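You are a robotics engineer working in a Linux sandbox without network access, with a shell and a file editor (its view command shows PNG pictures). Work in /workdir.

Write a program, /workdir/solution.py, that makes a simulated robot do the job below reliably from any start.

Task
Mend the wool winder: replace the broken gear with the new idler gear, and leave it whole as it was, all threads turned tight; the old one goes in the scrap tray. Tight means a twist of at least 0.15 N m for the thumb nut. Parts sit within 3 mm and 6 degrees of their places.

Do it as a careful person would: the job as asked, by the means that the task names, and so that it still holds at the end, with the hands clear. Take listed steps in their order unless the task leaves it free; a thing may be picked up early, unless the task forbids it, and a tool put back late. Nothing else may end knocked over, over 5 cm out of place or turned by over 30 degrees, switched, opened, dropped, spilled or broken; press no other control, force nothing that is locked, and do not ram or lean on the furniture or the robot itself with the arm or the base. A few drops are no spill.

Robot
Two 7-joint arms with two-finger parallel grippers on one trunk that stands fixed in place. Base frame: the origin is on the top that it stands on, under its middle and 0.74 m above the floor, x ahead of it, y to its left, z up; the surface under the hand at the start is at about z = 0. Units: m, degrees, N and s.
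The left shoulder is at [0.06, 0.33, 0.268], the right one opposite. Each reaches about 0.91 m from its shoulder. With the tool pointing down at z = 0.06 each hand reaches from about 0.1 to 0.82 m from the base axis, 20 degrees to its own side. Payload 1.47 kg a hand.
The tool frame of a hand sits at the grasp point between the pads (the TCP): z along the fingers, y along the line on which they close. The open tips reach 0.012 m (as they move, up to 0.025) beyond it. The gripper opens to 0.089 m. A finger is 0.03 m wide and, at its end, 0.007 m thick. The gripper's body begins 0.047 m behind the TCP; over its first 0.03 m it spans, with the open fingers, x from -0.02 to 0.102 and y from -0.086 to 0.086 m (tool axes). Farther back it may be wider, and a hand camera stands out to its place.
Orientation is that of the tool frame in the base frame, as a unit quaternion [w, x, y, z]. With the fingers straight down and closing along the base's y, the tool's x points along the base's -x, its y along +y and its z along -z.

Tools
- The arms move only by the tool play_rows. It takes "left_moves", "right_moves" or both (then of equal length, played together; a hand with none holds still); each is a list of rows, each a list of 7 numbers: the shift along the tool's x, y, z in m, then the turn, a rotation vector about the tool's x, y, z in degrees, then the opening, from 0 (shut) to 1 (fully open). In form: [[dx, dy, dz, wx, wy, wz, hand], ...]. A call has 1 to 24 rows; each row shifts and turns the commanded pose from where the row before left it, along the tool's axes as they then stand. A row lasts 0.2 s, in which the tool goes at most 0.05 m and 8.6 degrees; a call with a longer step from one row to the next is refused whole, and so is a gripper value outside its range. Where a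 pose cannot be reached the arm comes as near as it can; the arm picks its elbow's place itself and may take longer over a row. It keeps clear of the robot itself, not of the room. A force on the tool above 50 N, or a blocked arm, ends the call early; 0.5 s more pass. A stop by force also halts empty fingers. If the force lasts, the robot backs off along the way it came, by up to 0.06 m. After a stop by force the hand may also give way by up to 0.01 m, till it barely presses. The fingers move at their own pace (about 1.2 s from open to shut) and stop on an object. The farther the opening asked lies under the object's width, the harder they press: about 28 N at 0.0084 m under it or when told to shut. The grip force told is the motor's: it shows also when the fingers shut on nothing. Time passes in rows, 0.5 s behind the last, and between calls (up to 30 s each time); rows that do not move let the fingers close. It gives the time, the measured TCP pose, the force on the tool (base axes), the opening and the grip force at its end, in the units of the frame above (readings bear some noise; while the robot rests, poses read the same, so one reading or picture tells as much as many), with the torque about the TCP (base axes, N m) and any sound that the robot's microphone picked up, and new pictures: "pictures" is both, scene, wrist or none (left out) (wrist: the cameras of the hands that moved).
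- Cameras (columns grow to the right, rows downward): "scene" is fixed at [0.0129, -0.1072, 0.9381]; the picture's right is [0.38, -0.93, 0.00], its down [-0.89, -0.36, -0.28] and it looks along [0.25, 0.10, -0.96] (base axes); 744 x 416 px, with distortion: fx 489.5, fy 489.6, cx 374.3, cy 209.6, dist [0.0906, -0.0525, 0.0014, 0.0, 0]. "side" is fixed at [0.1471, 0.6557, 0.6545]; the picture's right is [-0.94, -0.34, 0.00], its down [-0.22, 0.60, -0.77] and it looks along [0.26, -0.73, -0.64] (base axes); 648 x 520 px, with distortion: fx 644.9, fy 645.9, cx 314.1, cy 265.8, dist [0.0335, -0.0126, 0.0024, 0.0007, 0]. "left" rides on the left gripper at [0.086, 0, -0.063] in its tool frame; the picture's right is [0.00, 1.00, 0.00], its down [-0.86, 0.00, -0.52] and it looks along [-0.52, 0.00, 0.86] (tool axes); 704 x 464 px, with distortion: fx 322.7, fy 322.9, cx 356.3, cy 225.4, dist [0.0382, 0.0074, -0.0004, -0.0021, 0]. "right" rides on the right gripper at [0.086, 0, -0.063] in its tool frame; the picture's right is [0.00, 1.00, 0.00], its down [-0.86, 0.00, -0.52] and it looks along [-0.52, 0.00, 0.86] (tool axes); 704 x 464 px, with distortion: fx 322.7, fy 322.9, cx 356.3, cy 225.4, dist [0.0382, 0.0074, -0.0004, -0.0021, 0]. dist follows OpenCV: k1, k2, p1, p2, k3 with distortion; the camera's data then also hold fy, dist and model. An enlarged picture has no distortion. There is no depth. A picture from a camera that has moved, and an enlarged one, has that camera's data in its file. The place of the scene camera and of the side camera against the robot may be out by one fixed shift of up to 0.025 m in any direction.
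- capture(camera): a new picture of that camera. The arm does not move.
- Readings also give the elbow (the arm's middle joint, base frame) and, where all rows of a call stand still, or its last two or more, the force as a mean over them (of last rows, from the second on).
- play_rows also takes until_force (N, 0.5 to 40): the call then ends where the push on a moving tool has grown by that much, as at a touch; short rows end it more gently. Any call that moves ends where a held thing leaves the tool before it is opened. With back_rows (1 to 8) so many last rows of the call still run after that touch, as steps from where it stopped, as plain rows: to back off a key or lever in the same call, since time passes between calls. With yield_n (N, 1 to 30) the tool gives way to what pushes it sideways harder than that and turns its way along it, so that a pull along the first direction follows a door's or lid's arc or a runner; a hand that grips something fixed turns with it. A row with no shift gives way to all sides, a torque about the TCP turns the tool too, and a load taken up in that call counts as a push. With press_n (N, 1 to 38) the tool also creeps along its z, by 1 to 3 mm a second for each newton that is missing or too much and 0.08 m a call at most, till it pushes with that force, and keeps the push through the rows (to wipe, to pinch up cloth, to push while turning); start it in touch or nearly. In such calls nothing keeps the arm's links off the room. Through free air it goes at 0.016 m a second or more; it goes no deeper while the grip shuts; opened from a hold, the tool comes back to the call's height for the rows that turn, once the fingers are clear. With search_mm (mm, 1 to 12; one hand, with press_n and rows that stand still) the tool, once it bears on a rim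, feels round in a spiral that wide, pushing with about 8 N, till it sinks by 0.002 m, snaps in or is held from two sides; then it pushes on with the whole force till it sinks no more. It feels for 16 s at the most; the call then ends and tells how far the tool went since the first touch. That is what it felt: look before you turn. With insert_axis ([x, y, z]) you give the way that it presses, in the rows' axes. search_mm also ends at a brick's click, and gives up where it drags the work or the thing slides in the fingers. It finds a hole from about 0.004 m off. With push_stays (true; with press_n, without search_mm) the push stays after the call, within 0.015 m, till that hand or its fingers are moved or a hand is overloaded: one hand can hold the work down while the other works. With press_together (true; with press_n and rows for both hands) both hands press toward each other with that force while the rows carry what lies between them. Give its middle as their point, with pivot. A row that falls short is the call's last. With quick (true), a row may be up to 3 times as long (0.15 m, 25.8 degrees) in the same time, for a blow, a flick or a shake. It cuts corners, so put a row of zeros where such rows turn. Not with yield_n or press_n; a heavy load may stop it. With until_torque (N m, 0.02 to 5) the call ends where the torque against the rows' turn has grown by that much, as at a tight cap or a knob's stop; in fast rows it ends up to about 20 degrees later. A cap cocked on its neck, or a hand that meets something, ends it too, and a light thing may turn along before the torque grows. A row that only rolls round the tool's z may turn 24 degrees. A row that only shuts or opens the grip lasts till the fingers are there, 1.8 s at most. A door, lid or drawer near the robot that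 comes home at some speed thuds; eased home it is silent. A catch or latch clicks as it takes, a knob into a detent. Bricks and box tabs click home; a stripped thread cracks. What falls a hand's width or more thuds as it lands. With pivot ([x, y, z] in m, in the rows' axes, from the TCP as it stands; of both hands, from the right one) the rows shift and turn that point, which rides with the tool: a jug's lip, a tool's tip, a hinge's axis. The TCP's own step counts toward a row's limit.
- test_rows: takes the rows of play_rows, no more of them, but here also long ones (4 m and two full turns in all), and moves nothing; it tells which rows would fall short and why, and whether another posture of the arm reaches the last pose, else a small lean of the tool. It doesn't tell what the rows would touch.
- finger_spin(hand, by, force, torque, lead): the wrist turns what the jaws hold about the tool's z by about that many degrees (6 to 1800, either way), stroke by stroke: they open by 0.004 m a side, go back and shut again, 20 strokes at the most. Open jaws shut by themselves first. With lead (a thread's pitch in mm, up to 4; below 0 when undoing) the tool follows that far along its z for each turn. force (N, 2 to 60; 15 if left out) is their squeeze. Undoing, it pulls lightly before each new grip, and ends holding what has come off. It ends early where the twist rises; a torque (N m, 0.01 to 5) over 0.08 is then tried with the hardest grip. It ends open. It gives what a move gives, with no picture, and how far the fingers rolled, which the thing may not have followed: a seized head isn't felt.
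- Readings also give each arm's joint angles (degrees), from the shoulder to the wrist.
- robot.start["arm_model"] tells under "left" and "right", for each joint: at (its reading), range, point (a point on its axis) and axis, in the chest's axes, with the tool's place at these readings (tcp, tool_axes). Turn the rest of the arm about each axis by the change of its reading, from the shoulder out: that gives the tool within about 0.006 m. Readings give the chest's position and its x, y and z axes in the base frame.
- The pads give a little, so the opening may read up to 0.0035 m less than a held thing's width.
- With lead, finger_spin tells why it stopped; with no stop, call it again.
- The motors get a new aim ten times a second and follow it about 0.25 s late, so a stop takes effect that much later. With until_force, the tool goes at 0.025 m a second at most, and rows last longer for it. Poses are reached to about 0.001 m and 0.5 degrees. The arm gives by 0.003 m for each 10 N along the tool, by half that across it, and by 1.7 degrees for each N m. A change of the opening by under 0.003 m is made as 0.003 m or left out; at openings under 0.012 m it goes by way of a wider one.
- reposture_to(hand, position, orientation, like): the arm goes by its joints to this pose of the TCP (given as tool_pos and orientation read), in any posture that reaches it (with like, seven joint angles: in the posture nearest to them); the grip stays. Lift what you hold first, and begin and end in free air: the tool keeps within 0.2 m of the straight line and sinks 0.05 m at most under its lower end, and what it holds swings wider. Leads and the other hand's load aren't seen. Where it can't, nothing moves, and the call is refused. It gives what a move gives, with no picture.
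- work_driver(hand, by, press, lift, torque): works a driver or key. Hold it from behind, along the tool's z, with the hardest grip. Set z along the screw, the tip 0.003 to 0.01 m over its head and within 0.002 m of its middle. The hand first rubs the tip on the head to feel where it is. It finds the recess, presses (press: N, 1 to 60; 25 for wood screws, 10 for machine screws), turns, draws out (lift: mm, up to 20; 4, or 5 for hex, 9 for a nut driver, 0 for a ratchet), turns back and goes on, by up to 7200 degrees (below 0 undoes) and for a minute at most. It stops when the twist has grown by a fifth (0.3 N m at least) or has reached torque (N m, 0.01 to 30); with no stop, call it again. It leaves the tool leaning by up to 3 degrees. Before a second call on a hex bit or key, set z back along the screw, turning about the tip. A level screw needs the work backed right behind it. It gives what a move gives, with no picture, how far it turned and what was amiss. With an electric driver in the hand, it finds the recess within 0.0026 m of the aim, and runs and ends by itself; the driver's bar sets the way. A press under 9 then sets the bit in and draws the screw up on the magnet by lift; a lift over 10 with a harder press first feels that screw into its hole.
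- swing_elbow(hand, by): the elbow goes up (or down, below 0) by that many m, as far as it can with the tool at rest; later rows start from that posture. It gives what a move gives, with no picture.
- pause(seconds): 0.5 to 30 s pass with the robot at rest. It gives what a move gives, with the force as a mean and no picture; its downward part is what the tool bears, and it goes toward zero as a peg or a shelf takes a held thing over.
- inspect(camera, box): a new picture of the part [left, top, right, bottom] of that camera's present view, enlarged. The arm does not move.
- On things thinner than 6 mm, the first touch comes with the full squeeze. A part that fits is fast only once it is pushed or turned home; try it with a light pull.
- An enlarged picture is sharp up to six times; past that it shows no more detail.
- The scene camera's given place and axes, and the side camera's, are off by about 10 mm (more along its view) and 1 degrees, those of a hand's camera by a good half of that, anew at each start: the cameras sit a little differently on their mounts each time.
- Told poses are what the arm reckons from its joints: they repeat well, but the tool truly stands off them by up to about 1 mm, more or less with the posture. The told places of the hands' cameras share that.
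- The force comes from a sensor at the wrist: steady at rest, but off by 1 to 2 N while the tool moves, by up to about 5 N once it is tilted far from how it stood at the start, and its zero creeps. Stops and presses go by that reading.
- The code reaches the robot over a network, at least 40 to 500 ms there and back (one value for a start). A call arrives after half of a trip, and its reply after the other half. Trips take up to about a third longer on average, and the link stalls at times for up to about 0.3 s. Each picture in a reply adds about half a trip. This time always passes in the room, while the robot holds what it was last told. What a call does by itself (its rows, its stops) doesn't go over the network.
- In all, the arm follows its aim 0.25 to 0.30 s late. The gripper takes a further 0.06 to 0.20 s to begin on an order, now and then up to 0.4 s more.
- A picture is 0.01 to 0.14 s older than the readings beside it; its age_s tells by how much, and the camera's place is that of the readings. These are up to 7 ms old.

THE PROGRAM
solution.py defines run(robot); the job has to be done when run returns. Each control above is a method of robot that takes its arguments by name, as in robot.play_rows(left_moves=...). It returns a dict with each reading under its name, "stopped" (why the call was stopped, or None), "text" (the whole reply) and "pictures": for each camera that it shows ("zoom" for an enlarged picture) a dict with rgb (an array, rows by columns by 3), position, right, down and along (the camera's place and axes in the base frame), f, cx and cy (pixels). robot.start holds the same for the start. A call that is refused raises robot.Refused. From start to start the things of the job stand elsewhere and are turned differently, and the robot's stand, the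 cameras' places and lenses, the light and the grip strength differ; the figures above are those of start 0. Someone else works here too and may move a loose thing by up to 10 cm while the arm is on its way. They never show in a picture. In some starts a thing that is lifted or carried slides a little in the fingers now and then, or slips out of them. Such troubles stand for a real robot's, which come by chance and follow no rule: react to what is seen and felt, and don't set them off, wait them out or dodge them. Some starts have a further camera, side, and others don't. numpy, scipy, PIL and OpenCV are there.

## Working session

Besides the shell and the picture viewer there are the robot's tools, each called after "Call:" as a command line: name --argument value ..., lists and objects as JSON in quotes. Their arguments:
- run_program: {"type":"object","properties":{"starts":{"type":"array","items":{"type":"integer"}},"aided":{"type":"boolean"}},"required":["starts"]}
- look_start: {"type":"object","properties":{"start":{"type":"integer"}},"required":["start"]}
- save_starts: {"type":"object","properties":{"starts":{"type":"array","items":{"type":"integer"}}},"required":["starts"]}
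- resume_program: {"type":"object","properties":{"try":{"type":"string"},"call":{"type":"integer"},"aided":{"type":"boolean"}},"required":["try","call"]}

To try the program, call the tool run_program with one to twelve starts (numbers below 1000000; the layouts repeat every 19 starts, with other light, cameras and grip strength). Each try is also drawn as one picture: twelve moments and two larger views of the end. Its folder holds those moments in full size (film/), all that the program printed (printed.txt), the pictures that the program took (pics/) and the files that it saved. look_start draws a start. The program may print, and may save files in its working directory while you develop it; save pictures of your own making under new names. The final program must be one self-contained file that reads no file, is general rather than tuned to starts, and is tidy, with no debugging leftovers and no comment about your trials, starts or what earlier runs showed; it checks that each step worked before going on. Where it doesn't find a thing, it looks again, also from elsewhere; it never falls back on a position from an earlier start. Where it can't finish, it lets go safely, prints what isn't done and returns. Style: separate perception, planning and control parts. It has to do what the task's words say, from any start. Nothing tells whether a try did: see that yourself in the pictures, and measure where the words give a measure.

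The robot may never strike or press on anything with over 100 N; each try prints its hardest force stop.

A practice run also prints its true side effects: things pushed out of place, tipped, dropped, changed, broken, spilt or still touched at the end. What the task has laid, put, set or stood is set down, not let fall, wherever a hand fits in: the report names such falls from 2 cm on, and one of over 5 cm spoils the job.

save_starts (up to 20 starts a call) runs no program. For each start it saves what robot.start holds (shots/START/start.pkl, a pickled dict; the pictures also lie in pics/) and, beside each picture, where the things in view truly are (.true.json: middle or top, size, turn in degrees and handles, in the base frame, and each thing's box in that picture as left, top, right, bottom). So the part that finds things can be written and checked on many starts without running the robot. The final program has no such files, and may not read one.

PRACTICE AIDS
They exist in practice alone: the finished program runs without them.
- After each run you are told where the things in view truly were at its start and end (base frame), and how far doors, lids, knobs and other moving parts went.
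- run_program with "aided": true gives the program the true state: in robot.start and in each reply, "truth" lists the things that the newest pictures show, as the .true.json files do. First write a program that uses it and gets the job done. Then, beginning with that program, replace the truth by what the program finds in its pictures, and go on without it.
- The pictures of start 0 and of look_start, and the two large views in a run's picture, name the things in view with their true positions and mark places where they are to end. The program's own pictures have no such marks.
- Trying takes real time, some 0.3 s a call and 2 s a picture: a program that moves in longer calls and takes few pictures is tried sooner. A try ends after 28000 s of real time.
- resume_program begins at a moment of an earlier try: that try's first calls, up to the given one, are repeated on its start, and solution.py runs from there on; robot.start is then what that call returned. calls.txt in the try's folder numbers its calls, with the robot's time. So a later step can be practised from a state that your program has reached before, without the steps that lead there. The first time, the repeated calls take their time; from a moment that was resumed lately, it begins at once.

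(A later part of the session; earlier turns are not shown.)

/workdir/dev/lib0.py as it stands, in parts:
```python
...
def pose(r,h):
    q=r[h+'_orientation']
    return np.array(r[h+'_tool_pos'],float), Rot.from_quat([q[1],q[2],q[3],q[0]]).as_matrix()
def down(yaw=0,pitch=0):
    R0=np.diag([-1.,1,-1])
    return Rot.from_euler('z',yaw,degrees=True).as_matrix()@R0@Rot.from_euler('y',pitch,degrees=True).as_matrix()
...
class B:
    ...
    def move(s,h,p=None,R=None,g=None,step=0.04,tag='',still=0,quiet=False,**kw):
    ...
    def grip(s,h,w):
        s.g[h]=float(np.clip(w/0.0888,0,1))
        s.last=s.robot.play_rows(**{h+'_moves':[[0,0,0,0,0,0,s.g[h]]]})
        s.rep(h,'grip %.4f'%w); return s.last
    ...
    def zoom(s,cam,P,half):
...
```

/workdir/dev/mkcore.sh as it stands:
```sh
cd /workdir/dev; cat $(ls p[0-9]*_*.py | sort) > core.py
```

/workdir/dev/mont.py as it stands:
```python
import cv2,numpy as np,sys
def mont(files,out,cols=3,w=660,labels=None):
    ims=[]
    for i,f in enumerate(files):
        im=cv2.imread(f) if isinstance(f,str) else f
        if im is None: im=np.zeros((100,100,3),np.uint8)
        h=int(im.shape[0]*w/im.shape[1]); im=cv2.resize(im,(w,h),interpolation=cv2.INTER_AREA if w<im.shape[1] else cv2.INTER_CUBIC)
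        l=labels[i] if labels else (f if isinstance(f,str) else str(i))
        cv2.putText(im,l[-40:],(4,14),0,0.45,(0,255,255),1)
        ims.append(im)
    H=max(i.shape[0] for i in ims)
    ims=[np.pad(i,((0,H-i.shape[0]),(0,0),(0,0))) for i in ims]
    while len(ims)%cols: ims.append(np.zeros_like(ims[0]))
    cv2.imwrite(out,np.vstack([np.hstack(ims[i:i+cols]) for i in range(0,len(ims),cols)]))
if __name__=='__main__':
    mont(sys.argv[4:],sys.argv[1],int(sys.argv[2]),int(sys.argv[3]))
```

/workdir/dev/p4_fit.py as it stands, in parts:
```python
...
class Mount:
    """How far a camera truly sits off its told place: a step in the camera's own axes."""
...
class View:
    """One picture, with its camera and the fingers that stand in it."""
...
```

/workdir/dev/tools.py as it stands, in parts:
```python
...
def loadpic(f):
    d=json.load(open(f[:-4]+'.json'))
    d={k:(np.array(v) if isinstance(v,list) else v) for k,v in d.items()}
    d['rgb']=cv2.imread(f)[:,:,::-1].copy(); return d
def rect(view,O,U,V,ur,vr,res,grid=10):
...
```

View /workdir/dev/m.png

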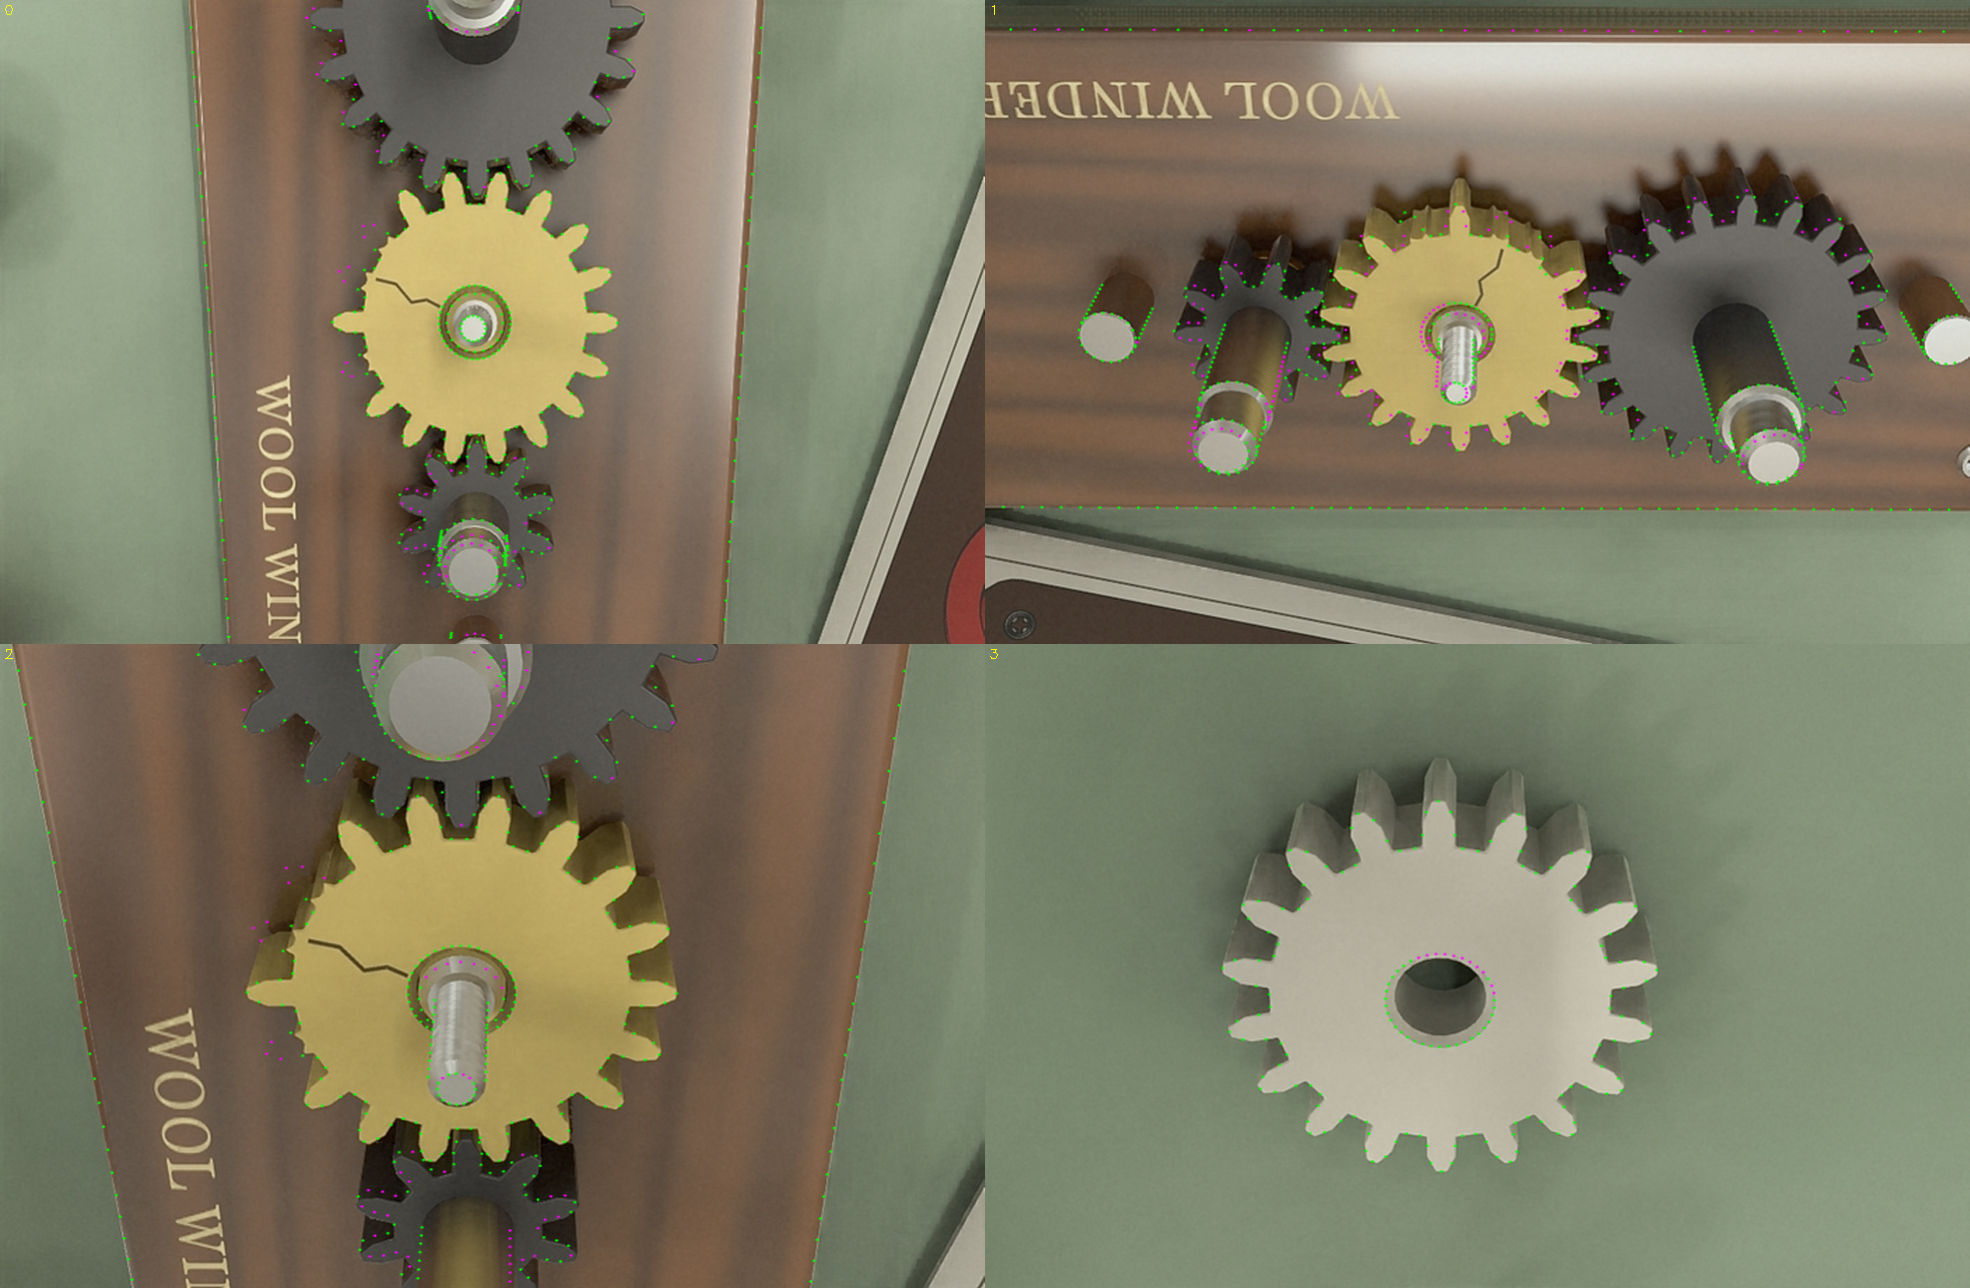

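```bash
cd /workdir; python3 dev/mont.py dev/m.png 3 660 runs/005_start0/pics/{032,059}_side.png runs/009_start0/pics/184_side.png runs/013_start0/pics/{030,032,035,037,040}_right.png runs/013_start0/pics/041_scene.png; python3 - <<'EOF'
import pickle,json
s=pickle.load(open('/workdir/shots/0/start.pkl','rb'))
for h in ('left','right'):
    m=s['arm_model'][h]
    print(h, json.dumps(m,default=lambda o:o.tolist())[:1500])
print([k for k in s.keys()])
print(s['pictures']['right'].keys())
EOF
```

```text
left {"at": [61.09, -27.93, -22.83, 118.0, -10.45, 88.11, -139.04], "range": [[-175.0, 175.0], [-116.0, 118.0], [-175.0, 175.0], [-3.0, 181.0], [-175.0, 175.0], [-95.0, 178.0], [-175.0, 175.0]], "point": [[0.06, 0.33, 0.0], [0.06, 0.33, 0.0], [-0.0063, 0.4501, 0.2589], [0.0322, 0.4225, 0.2816], [0.3015, 0.2067, 0.3462], [0.3015, 0.2067, 0.3462], [0.3588, 0.1568, 0.2491]], "axis": [[0.0, 0.0, -1.0], [0.8754, 0.4834, 0.0], [0.2264, -0.41, -0.8836], [0.6411, 0.7457, -0.1817], [-0.7538, 0.6563, 0.0337], [0.6566, 0.7542, -0.0006], [0.0009, -0.0001, 1.0]], "slides": [false, false, false, false, false, false, false], "tcp": [0.3586, 0.1568, 0.0993], "tool_axes": [[-1.0, 0.0014, 0.0009], [0.0014, 1.0, 0.0001], [-0.0009, 0.0001, -1.0]]}
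right {"at": [63.93, -25.55, -24.13, 112.74, -10.11, 90.8, -138.38], "range": [[-175.0, 175.0], [-116.0, 118.0], [-175.0, 175.0], [-3.0, 181.0], [-175.0, 175.0], [-95.0, 178.0], [-175.0, 175.0]], "point": [[0.06, -0.33, 0.0], [0.06, -0.33, 0.0], [0.0045, -0.4435, 0.2644], [0.0427, -0.4141, 0.285], [0.3064, -0.1969, 0.3662], [0.3064, -0.1969, 0.3662], [0.3631, -0.1462, 0.2693]], "axis": [[0.0, 0.0, 1.0], [-0.8982, 0.4395, 0.0], [-0.1896, -0.3874, 0.9022], [-0.6577, 0.7324, 0.1763], [0.7457, 0.6662, 0.0143], [-0.6663, 0.7457, 0.0009], [-0.0003, 0.0009, -1.0]], "slides": [false, false, false, false, false, false, false], "tcp": [0.363, -0.146, 0.1195], "tool_axes": [[-1.0, -0.0027, 0.0003], [-0.0027, 1.0, 0.0009], [-0.0003, 0.0009, -1.0]]}
['stopped', 'text', 't', 'left_tool_pos', 'left_orientation', 'left_ft_force', 'left_torque', 'left_grip_width', 'left_finger_force', 'left_joint angles', 'left_elbow', 'right_tool_pos', 'right_orientation', 'right_ft_force', 'right_torque', 'right_grip_width', 'right_finger_force', 'right_joint angles', 'right_elbow', 'chest position', 'chest axes', 'pictures', 'arm_model']
dict_keys(['position', 'right', 'down', 'along', 'f', 'cx', 'cy', 'fy', 'dist', 'model', 'age_s', 'rgb'])
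```

View /workdir/dev/m.png

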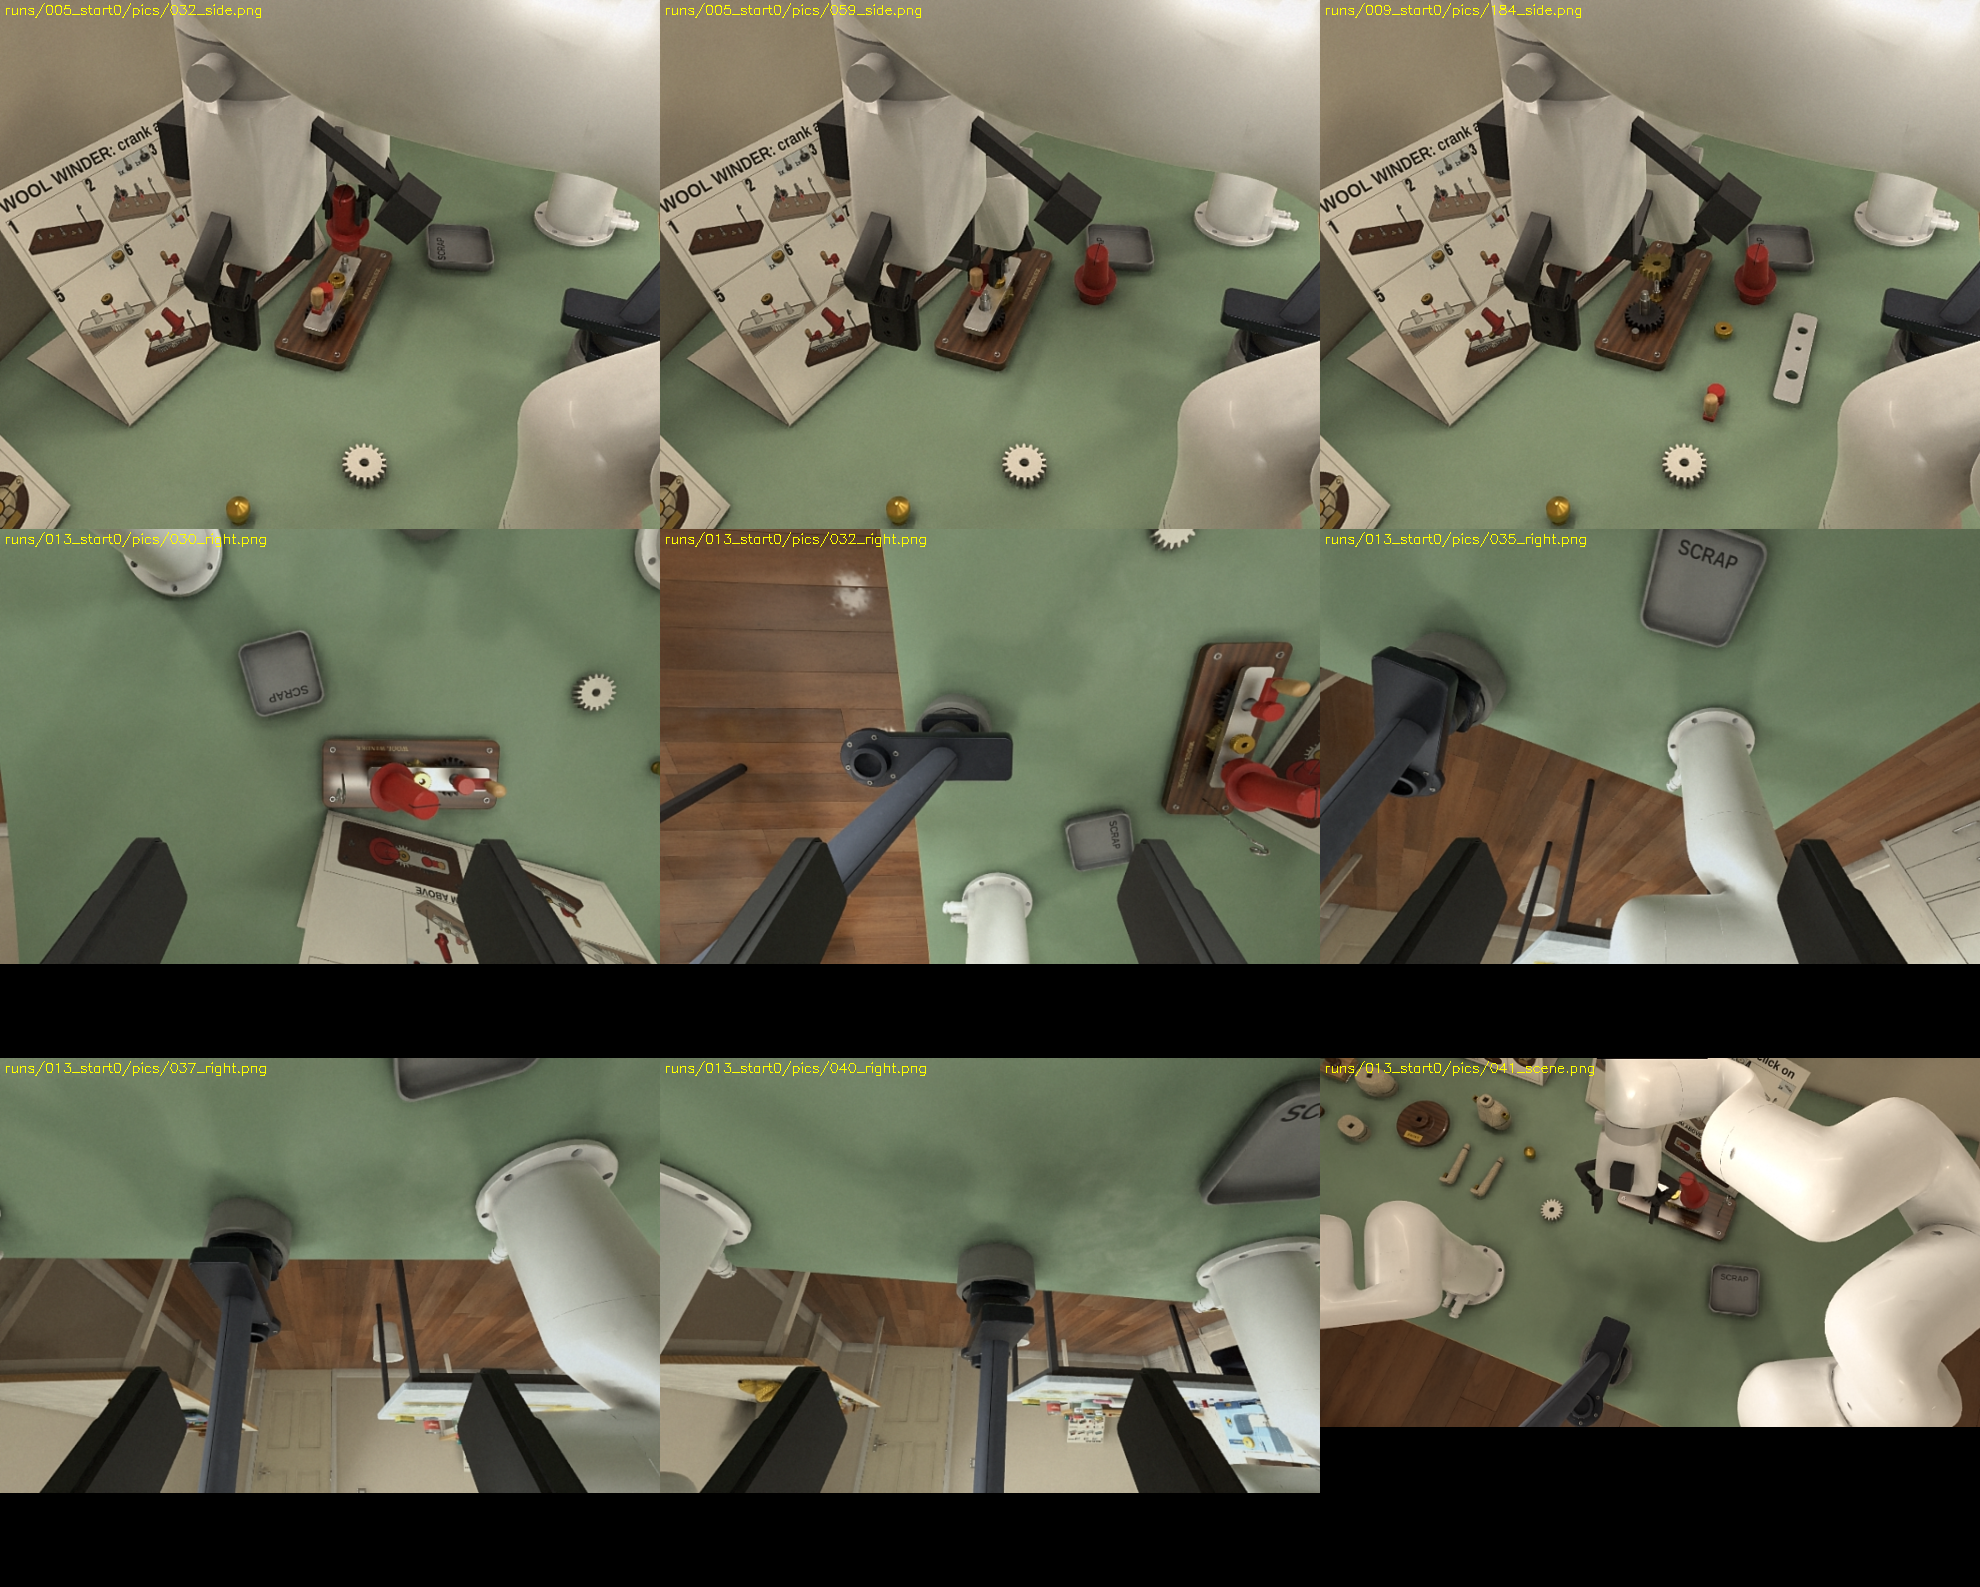

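```bash
cd /workdir; cat > dev/p7_control.py <<'EOF'


# ======================================================================================
# Control: one hand's moves, its touch and its camera
# ======================================================================================

class Setback(Exception):
    """A step didn't work out; it may be tried again."""


class Link:
    """The robot, and its newest readings."""

    def __init__(self, robot):
        self.robot, self.reply = robot, robot.start

    def call(self, control, **arguments):
        try:
            self.reply = getattr(self.robot, control)(**arguments)
        except self.robot.Refused as refusal:
            raise Setback(f'the robot refused {control}: {refusal}') from None
        return self.reply


class Hand:
    def __init__(self, link, side):
        self.link, self.side = link, side
        start = link.robot.start
        self.opening = self.width if self.read('finger_force') < 5 else 0.0
        self.mount = Mount()
        self.load = None
        self.zero = np.zeros(6)

    def read(self, name):
        return self.link.reply[f'{self.side}_{name}']

    @property
    def tool(self):
        w, x, y, z = self.read('orientation')
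        return pose(self.read('tool_pos'), Rotation.from_quat([x, y, z, w]).as_matrix())

    @property
    def width(self):
        return self.read('grip_width')
EOF
cat > solution.py <<'EOF'
import sys,time; sys.path.insert(0,'/workdir/dev')
from lib0 import *
def run(robot):
    b=B(robot)
    b.move('right',[0.25,-0.25,0.3],down(),1,quiet=True)
    b.move('left',[0.3,0.12,0.25],down(90),1)
    def look(P,yaw,pitch,dist):
        R=down(yaw,pitch); al=R@[-0.516,0,0.857]
        cam=np.array(P)-al*dist
        b.move('right',cam-R@[0.086,0,-0.063],R)
    look([0.3,0.12,0.27],90-360+360-60,-55,0.33) if False else None
    # right camera looks along +y at the left gripper
    R=down(90,-59)
    R=Rot.from_euler('y',180,degrees=True).as_matrix()@R
    cam=np.array([0.3,-0.2,0.3]); p=cam-R@[0.086,0,-0.063]
    print(R@[-0.516,0,0.857],R[:,2],p)
    b.call('right','reposture_to',hand='right',position=list(p),orientation=list(np.roll(Rot.from_matrix(R).as_quat(),1)))
    for w in (0.0888,0.06,0.03):
        b.grip('left',w); b.zoom('right',[0.3,0.12,0.3],0.1)
    b.move('left',R=down(0)); b.zoom('right',[0.3,0.12,0.33],0.13)
    b.move('left',[0.3,0.4,0.4],down(0))
    b.call('right','reposture_to',hand='right',position=[0.3,-0.1,0.3],orientation=[0,0,1,0],like=robot.start['right_joint angles'])
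    h='right'
    # closed-loop settling
    for goal in ([0.365,0.05,0.2],[0.3,0.1,0.1],[0.3,0.1,0.05],[0.2,-0.05,0.05]):
        for k in range(4):
            b.cmd[h]=pose(b.last,h); b.move(h,goal,down(-90),quiet=True); p,R=pose(b.last,h)
            print(k,np.round((p-goal)*1000,1),np.round(Rot.from_matrix(R@down(-90).T).as_rotvec(degrees=True),2),round(b.last['t'],1),b.last['right_joint angles'][6])
    print(robot.test_rows(right_moves=[[0,0,0.0,0,0,-170,1]])['text'])
    print(robot.test_rows(right_moves=[[0,0,-0.1,0,0,10,1]]))
EOF
```

```text
(no output)
```

Call:
run_program --starts '[0]' --aided true

```text
start 0: the program crashed; ended at 6 s after 3 calls; force stops 0; side effects: none; picture: runs/014_start0/film.png
truly, at the start (base frame, m): drive gear middle [0.365, 0.045, 0.043], turned -90.0 degrees; spindle gear middle [0.365, -0.039, 0.042], turned -90.0 degrees; idler gear middle [0.249, 0.238, 0.006], turned 18.0 degrees; bridge plate middle [0.365, 0.009, 0.036], turned -90.0 degrees; thumb nut middle [0.365, -0.003, 0.048], turned -90.0 degrees; crank middle [0.365, 0.059, 0.077], turned -90.0 degrees; winding cone middle [0.365, -0.043, 0.104], turned -90.0 degrees; broken gear middle [0.365, -0.003, 0.024], turned -90.0 degrees; dish top [0.225, -0.19, 0.004], turned -75.0 degrees; wool winder leaflet middle [0.567, 0.053, 0.133], turned -104.0 degrees; finial middle [0.355, 0.34, 0.015], turned -180.0 degrees; scrap tray middle [0.225, -0.19, 0.009], turned -75.0 degrees; padded arm middle [0.272, 0.404, 0.007], turned -93.0 degrees; bust section middle [0.408, 0.45, 0.04], turned -100.0 degrees
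truly, at the end (base frame, m): drive gear middle [0.365, 0.045, 0.043], turned -90.0 degrees; spindle gear middle [0.365, -0.039, 0.042], turned -90.0 degrees; idler gear middle [0.249, 0.238, 0.006], turned 18.0 degrees; bridge plate middle [0.365, 0.009, 0.036], turned -90.0 degrees; thumb nut middle [0.365, -0.003, 0.048], turned -90.0 degrees; crank middle [0.365, 0.059, 0.077], turned -90.0 degrees; winding cone middle [0.365, -0.043, 0.104], turned -90.0 degrees; broken gear middle [0.365, -0.003, 0.024], turned -90.0 degrees; dish top [0.225, -0.19, 0.004], turned -75.0 degrees; scrap tray middle [0.225, -0.19, 0.009], turned -75.0 degrees; wool winder leaflet middle [0.567, 0.053, 0.133], turned -104.0 degrees; finial middle [0.355, 0.34, 0.015], turned -180.0 degrees; padded arm middle [0.272, 0.404, 0.007], turned -93.0 degrees; bust section middle [0.408, 0.45, 0.04], turned -100.0 degrees; padded arm middle [0.273, 0.484, 0.007], turned -86.0 degrees
5.1  ->[300. 120. 250.] l [300.4 120.2 249.9] [-0.1  0.2 90. ] F [-0.5, 0.2, 0.1] T [-0.03, -0.07, 0.0] w 0.0888 0.1
[-0.      1.0004 -0.0009] [-0.      0.8572  0.515 ] [ 0.3    -0.1017  0.2587]
Traceback (most recent call last):
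  File "solution.py", line 17, in run
    b.call('right','reposture_to',hand='right',position=list(p),orientation=list(np.roll(Rot.from_matrix(R).as_quat(),1)))
    ~~~~~~^^^^^^^^^^^^^^^^^^^^^^^^^^^^^^^^^^^^^^^^^^^^^^^^^^^^^^^^^^^^^^^^^^^^^^^^^^^^^^^^^^^^^^^^^^^^^^^^^^^^^^^^^^^^^^^^
  File "/workdir/dev/lib0.py", line 61, in call
    s.last=getattr(s.robot,name)(**kw); s.rep(h,name); s.cmd[h]=pose(s.last,h); return s.last
           ~~~~~~~~~~~~~~~~~~~~~^^^^^^
Refused: it found no way there; nothing moved
```

```bash
cd /workdir; cat > solution.py <<'EOF'
import sys,time; sys.path.insert(0,'/workdir/dev')
from lib0 import *
def run(robot):
    b=B(robot); h='right'; b.side=s=robot.start['pictures']['side']
    b.move('left',[0.15,0.55,0.2],down(0),1,quiet=True)
    z=np.array(s['down']); x=np.array(s['along']); z/=np.linalg.norm(z); x-=z*(x@z); x/=np.linalg.norm(x); x=-x
    R=np.c_[x,np.cross(z,x),z]
    b.move(h,[0.3,0.1,0.25],R)
    for w in (0.0888,0.06,0.03):
        b.grip(h,w); b.zoom('side',np.array([0.3,0.1,0.25])-z*0.05,0.1); print(pose(b.last,h))
    R=R@Rot.from_euler('z',-90,degrees=True).as_matrix()
    b.move(h,R=R); b.zoom('side',np.array([0.3,0.1,0.25])-z*0.09,0.14); print(pose(b.last,h))
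    b.move(h,[0.3,0,0.3],down(-60),quiet=True)
    # closed-loop settling
    for goal in ([0.365,0.05,0.2],[0.27,0.1,0.1],[0.27,0.1,0.05],[0.2,-0.05,0.05]):
        for k in range(4):
            b.cmd[h]=pose(b.last,h); b.move(h,goal,down(-90),quiet=True); p,R=pose(b.last,h)
            print(k,np.round((p-goal)*1000,1),np.round(Rot.from_matrix(R@down(-90).T).as_rotvec(degrees=True),2),round(b.last['t'],1),b.last['right_joint angles'][6])
    print(robot.test_rows(right_moves=[[0,0,0.0,0,0,-170,1]]))
    print(robot.test_rows(right_moves=[[0,0,-0.1,0,0,10,1]]))
EOF
```

```text
(no output)
```

Call:
run_program --starts '[0]'

```text
start 0: the program ran to its end; ended at 40 s after 29 calls; force stops 0; side effects: none; picture: runs/015_start0/film.png
truly, at the start (base frame, m): drive gear middle [0.365, 0.045, 0.043], turned -90.0 degrees; spindle gear middle [0.365, -0.039, 0.042], turned -90.0 degrees; idler gear middle [0.249, 0.238, 0.006], turned 18.0 degrees; bridge plate middle [0.365, 0.009, 0.036], turned -90.0 degrees; thumb nut middle [0.365, -0.003, 0.048], turned -90.0 degrees; crank middle [0.365, 0.059, 0.077], turned -90.0 degrees; winding cone middle [0.365, -0.043, 0.104], turned -90.0 degrees; broken gear middle [0.365, -0.003, 0.024], turned -90.0 degrees; dish top [0.225, -0.19, 0.004], turned -75.0 degrees; wool winder leaflet middle [0.567, 0.053, 0.133], turned -104.0 degrees; finial middle [0.355, 0.34, 0.015], turned -180.0 degrees; scrap tray middle [0.225, -0.19, 0.009], turned -75.0 degrees; padded arm middle [0.272, 0.404, 0.007], turned -93.0 degrees; bust section middle [0.408, 0.45, 0.04], turned -100.0 degrees
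truly, at the end (base frame, m): drive gear middle [0.365, 0.045, 0.043], turned -90.0 degrees; spindle gear middle [0.365, -0.039, 0.042], turned -90.0 degrees; idler gear middle [0.249, 0.238, 0.006], turned 18.0 degrees; bridge plate middle [0.365, 0.009, 0.036], turned -90.0 degrees; thumb nut middle [0.365, -0.003, 0.048], turned -90.0 degrees; crank middle [0.365, 0.059, 0.077], turned -90.0 degrees; winding cone middle [0.365, -0.043, 0.104], turned -90.0 degrees; broken gear middle [0.365, -0.003, 0.024], turned -90.0 degrees; dish top [0.225, -0.19, 0.004], turned -75.0 degrees; scrap tray middle [0.225, -0.19, 0.009], turned -75.0 degrees; padded arm middle [0.273, 0.484, 0.007], turned -86.0 degrees; padded arm middle [0.272, 0.404, 0.007], turned -93.0 degrees; dress form foot middle [0.335, 0.6, 0.013], turned -90.0 degrees; waist section middle [0.265, 0.73, 0.013], turned -105.0 degrees; bust section middle [0.408, 0.45, 0.04], turned -100.0 degrees; finial middle [0.355, 0.34, 0.015], turned -180.0 degrees
6.3  ->[300. 100. 250.] r [300.4  99.3 250.1] [ -0.2  39.4 -70.2] F [0.0, -0.2, 0.1] T [0.01, -0.02, 0.0] w 0.0888 0.0
7.4 grip 0.0888 r [300.1  99.4 250.3] [ -0.   39.5 -70. ] F [-0.2, -0.1, 0.0] T [0.02, -0.02, -0.01] w 0.0888 0.0
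(array([0.3001, 0.0994, 0.2503]), array([[-0.2636,  0.9398, -0.2175],
       [ 0.7249,  0.3418,  0.5981],
       [ 0.6364, -0.    , -0.7714]]))
9.6 grip 0.0600 r [300.1  99.4 250.3] [ -0.   39.5 -70. ] F [-0.1, 0.0, 0.0] T [0.01, -0.01, 0.0] w 0.0601 0.1
(array([0.3001, 0.0994, 0.2503]), array([[-0.2636,  0.9398, -0.2175],
       [ 0.7249,  0.3418,  0.5981],
       [ 0.6364, -0.    , -0.7714]]))
11.8 grip 0.0300 r [300.1  99.4 250.3] [ -0.   39.5 -70. ] F [-0.1, -0.1, -0.1] T [0.02, -0.02, 0.0] w 0.03 0.1
(array([0.3001, 0.0994, 0.2503]), array([[-0.2636,  0.9398, -0.2175],
       [ 0.7249,  0.3418,  0.5981],
       [ 0.6364, -0.    , -0.7714]]))
15.7  ->[300. 100. 250.] r [300.4  99.3 249.2] [39.6  0.2 19.8] F [0.5, -0.4, -0.2] T [0.05, 0.05, 0.02] w 0.03 0.2
(array([0.3004, 0.0993, 0.2492]), array([[-0.9409, -0.2586, -0.2185],
       [-0.3385,  0.7263,  0.5982],
       [ 0.004 ,  0.6369, -0.771 ]]))
0 [ 0.8 -0.1 -1.3] [-0.32  0.32  0.08] 21.0 -40.1
1 [-1.3  0.4  0.9] [ 0.57 -0.08  0.32] 22.1 -40.0
2 [ 0.4 -0.2 -0.1] [-0.24  0.24 -0.32] 23.2 -39.6
3 [ 0.1 -0.1 -0.1] [ 0.   -0.32 -0.16] 24.3 -39.3
0 [-0.4 -0.7  0.1] [ 0.   -0.16  0.16] 25.9 -28.5
1 [ 0.   0.7 -0.1] [0.08 0.08 0.32] 27.1 -28.9
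2 [ 0.3 -0.4  0. ] [ 0.16  0.   -0.16] 28.2 -28.4
3 [ 0.3 -0.2  0. ] [-0.41 -0.08 -0.16] 29.2 -27.9
0 [-0.2  1.  -0.1] [ 0.08  0.41 -0.16] 30.5 -30.0
1 [-1.  -0.9 -0.1] [-0.16 -0.16  0.32] 31.6 -29.4
2 [ 0.1 -0.1 -0.3] [ 0.32  0.   -0.16] 32.7 -29.6
3 [-0.1  0.2 -0.1] [-0.16 -0.32 -0.16] 33.9 -29.0
0 [ 0.6 -0.2  0.4] [-0.08  0.08  0.4 ] 35.8 -25.0
1 [ 0.6 -0.2  0.4] [-0.24  0.08 -0.08] 36.9 -24.6
2 [-0.5 -0.5  0.3] [ 0.16  0.32 -0.16] 38.0 -25.2
3 [ 0.7  0.6 -0.2] [ 0.   -0.32 -0.16] 39.1 -23.9
{'stopped': None, 'text': 'every row is in reach', 'every row is in reach': '', 'pictures': {}}
{'stopped': None, 'text': 'every row is in reach', 'every row is in reach': '', 'pictures': {}}
```

```bash
cd /workdir; cat > solution.py <<'EOF'
import sys,time; sys.path.insert(0,'/workdir/dev')
from lib0 import *
def run(robot):
    b=B(robot); h='right'
    b.move('left',[0.2,0.5,0.4],down(0),1,quiet=True)
    goal=np.array([0.25,0.0,0.15])
    b.move(h,goal,down(-90),quiet=True)
    def show(tag,r):
        p,R=pose(r,h); print(tag,np.round((p-goal)*1000,1),np.round(Rot.from_matrix(R@down(-90).T).as_rotvec(degrees=True),1),r['right_joint angles'][0])
    Z=[0,0,0,0,0,0,1]
    show('arr',b.last)
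    for k in range(3): show('still',robot.play_rows(right_moves=[Z]))
    for k in range(6): show('z1',robot.play_rows(right_moves=[[0,0,.001,0,0,0,1]]))
    for k in range(6): show('z1+still',robot.play_rows(right_moves=[[0,0,.001,0,0,0,1]]+[Z]*4))
    for k in range(6): show('z1 until',robot.play_rows(right_moves=[[0,0,.001,0,0,0,1]],until_force=5))
    for k in range(6): show('y.2',robot.play_rows(right_moves=[[0,.0002,0,0,0,0,1]]))
    for k in range(3): show('slow z',robot.play_rows(right_moves=[[0,0,.001,0,0,0,1]]*10))
    for k in range(3): show('swing',robot.swing_elbow(hand=h,by=0.002))
    for k in range(2): show('pause',robot.pause(seconds=2))
EOF
cat > dev/t5.py <<'EOF'
import sys; sys.path.insert(0,'dev')
from tools import *; from core import *; from mont import mont
import glob
fs=sorted(glob.glob('runs/015_start0/pics/*zoom.png')); ims=[]
R1=np.array([[-0.2636,0.9398,-0.2175],[0.7249,0.3418,0.5981],[0.6364,0,-0.7714]]); R2=np.array([[-0.9409,-0.2586,-0.2185],[-0.3385,0.7263,0.5982],[0.004,0.6369,-0.771]])
for i,f in enumerate(fs):
    v=View(loadpic(f))
    if i<3: ims.append(rect(v,[0.3001,0.0994,0.2503],R1[:,1],R1[:,2],(-110,110),(-140,40),0.3))
    else: ims.append(rect(v,[0.3004,0.0993,0.2492],R2[:,0],R2[:,2],(-110,190),(-210,40),0.41))
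mont(ims,'dev/m.png',2,900)
EOF
sh dev/mkcore.sh; python3 dev/t5.py
```

```text
(no output)
```

Call:
run_program --starts '[0]' --aided true

```text
start 0: the program ran to its end; ended at 59 s after 37 calls; force stops 0; side effects: none; picture: runs/016_start0/film.png
truly, at the start (base frame, m): drive gear middle [0.365, 0.045, 0.043], turned -90.0 degrees; spindle gear middle [0.365, -0.039, 0.042], turned -90.0 degrees; idler gear middle [0.249, 0.238, 0.006], turned 18.0 degrees; bridge plate middle [0.365, 0.009, 0.036], turned -90.0 degrees; thumb nut middle [0.365, -0.003, 0.048], turned -90.0 degrees; crank middle [0.365, 0.059, 0.077], turned -90.0 degrees; winding cone middle [0.365, -0.043, 0.104], turned -90.0 degrees; broken gear middle [0.365, -0.003, 0.024], turned -90.0 degrees; dish top [0.225, -0.19, 0.004], turned -75.0 degrees; wool winder leaflet middle [0.567, 0.053, 0.133], turned -104.0 degrees; finial middle [0.355, 0.34, 0.015], turned -180.0 degrees; scrap tray middle [0.225, -0.19, 0.009], turned -75.0 degrees; padded arm middle [0.272, 0.404, 0.007], turned -93.0 degrees; bust section middle [0.408, 0.45, 0.04], turned -100.0 degrees
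truly, at the end (base frame, m): drive gear middle [0.365, 0.045, 0.043], turned -90.0 degrees; spindle gear middle [0.365, -0.039, 0.042], turned -90.0 degrees; idler gear middle [0.249, 0.238, 0.006], turned 18.0 degrees; bridge plate middle [0.365, 0.009, 0.036], turned -90.0 degrees; thumb nut middle [0.365, -0.003, 0.048], turned -90.0 degrees; crank middle [0.365, 0.059, 0.077], turned -90.0 degrees; winding cone middle [0.365, -0.043, 0.104], turned -90.0 degrees; broken gear middle [0.365, -0.003, 0.024], turned -90.0 degrees; dish top [0.225, -0.19, 0.004], turned -75.0 degrees; scrap tray middle [0.225, -0.19, 0.009], turned -75.0 degrees; wool winder leaflet middle [0.567, 0.053, 0.133], turned -104.0 degrees; finial middle [0.355, 0.34, 0.015], turned -180.0 degrees; padded arm middle [0.273, 0.484, 0.007], turned -86.0 degrees; padded arm middle [0.272, 0.404, 0.007], turned -93.0 degrees; bust section middle [0.408, 0.45, 0.04], turned -100.0 degrees; dress form foot middle [0.335, 0.6, 0.013], turned -90.0 degrees
arr [-0.1 -0.  -0.6] [-0.2  0.1 -0.2] 55.7
still [ 0.2 -0.1 -0.2] [ 0.   0.  -0.1] 55.7
still [ 0.2 -0.1 -0.3] [ 0.   0.  -0.1] 55.7
still [ 0.2 -0.1 -0.2] [ 0.   0.  -0.1] 55.7
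z1 [ 0.1 -0.2 -1.5] [ 0.   0.  -0.1] 55.7
z1 [ 0.2 -0.3 -2.4] [ 0.   0.  -0.1] 55.7
z1 [ 0.2 -0.3 -3.6] [ 0.   0.  -0.1] 55.7
z1 [ 0.2 -0.  -4.7] [ 0.   0.  -0.1] 55.7
z1 [ 0.1 -0.3 -5.5] [ 0.   0.  -0.1] 55.7
z1 [ 0.3 -0.4 -6.9] [ 0.   0.  -0.1] 55.7
z1+still [ 0.3 -0.4 -6.8] [ 0.   0.  -0.1] 55.7
z1+still [ 0.3 -0.2 -7.7] [ 0.   0.  -0.1] 55.7
z1+still [ 0.3 -0.2 -8.4] [ 0.   0.  -0.1] 55.7
z1+still [ 0.5 -0.3 -9.7] [ 0.   0.  -0.1] 55.6
z1+still [  0.3  -0.4 -10.8] [ 0.   0.  -0.1] 55.6
z1+still [  0.3  -0.5 -11.7] [ 0.   0.  -0.1] 55.6
z1 until [  0.4  -0.3 -12.8] [ 0.   0.  -0.1] 55.6
z1 until [  0.3  -0.6 -14.2] [ 0.   0.  -0.1] 55.6
z1 until [  0.1  -0.4 -15.3] [ 0.   0.  -0.1] 55.6
z1 until [  0.   -0.6 -16.4] [ 0.   0.  -0.1] 55.6
z1 until [  0.1  -0.5 -17.5] [ 0.   0.  -0.1] 55.6
z1 until [  0.   -0.6 -18.2] [ 0.   0.  -0.1] 55.6
y.2 [  0.   -0.6 -18.1] [ 0.   0.  -0.1] 55.6
y.2 [  0.   -0.6 -18.1] [ 0.   0.  -0.1] 55.6
y.2 [  0.   -0.6 -18.2] [ 0.   0.  -0.1] 55.6
y.2 [  0.9  -0.4 -18.5] [ 0.   0.  -0.1] 55.5
y.2 [  0.9  -0.4 -18.5] [ 0.   0.  -0.1] 55.5
y.2 [  0.9  -0.4 -18.5] [ 0.   0.  -0.1] 55.5
slow z [  1.2  -0.6 -28.9] [ 0.   0.  -0.1] 55.4
slow z [  0.9  -0.6 -38.2] [ 0.   0.  -0.1] 55.3
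slow z [  1.2  -0.8 -48.5] [ 0.   0.  -0.1] 55.2
swing [  1.2  -0.8 -48.3] [ 0.   0.  -0.1] 55.2
swing [  1.2  -0.8 -48.4] [ 0.   0.  -0.1] 55.2
swing [  1.2  -0.8 -48.4] [ 0.   0.  -0.1] 55.2
pause [  1.2  -0.8 -48.4] [ 0.   0.  -0.1] 55.2
pause [  1.2  -0.8 -48.4] [ 0.   0.  -0.1] 55.2
```

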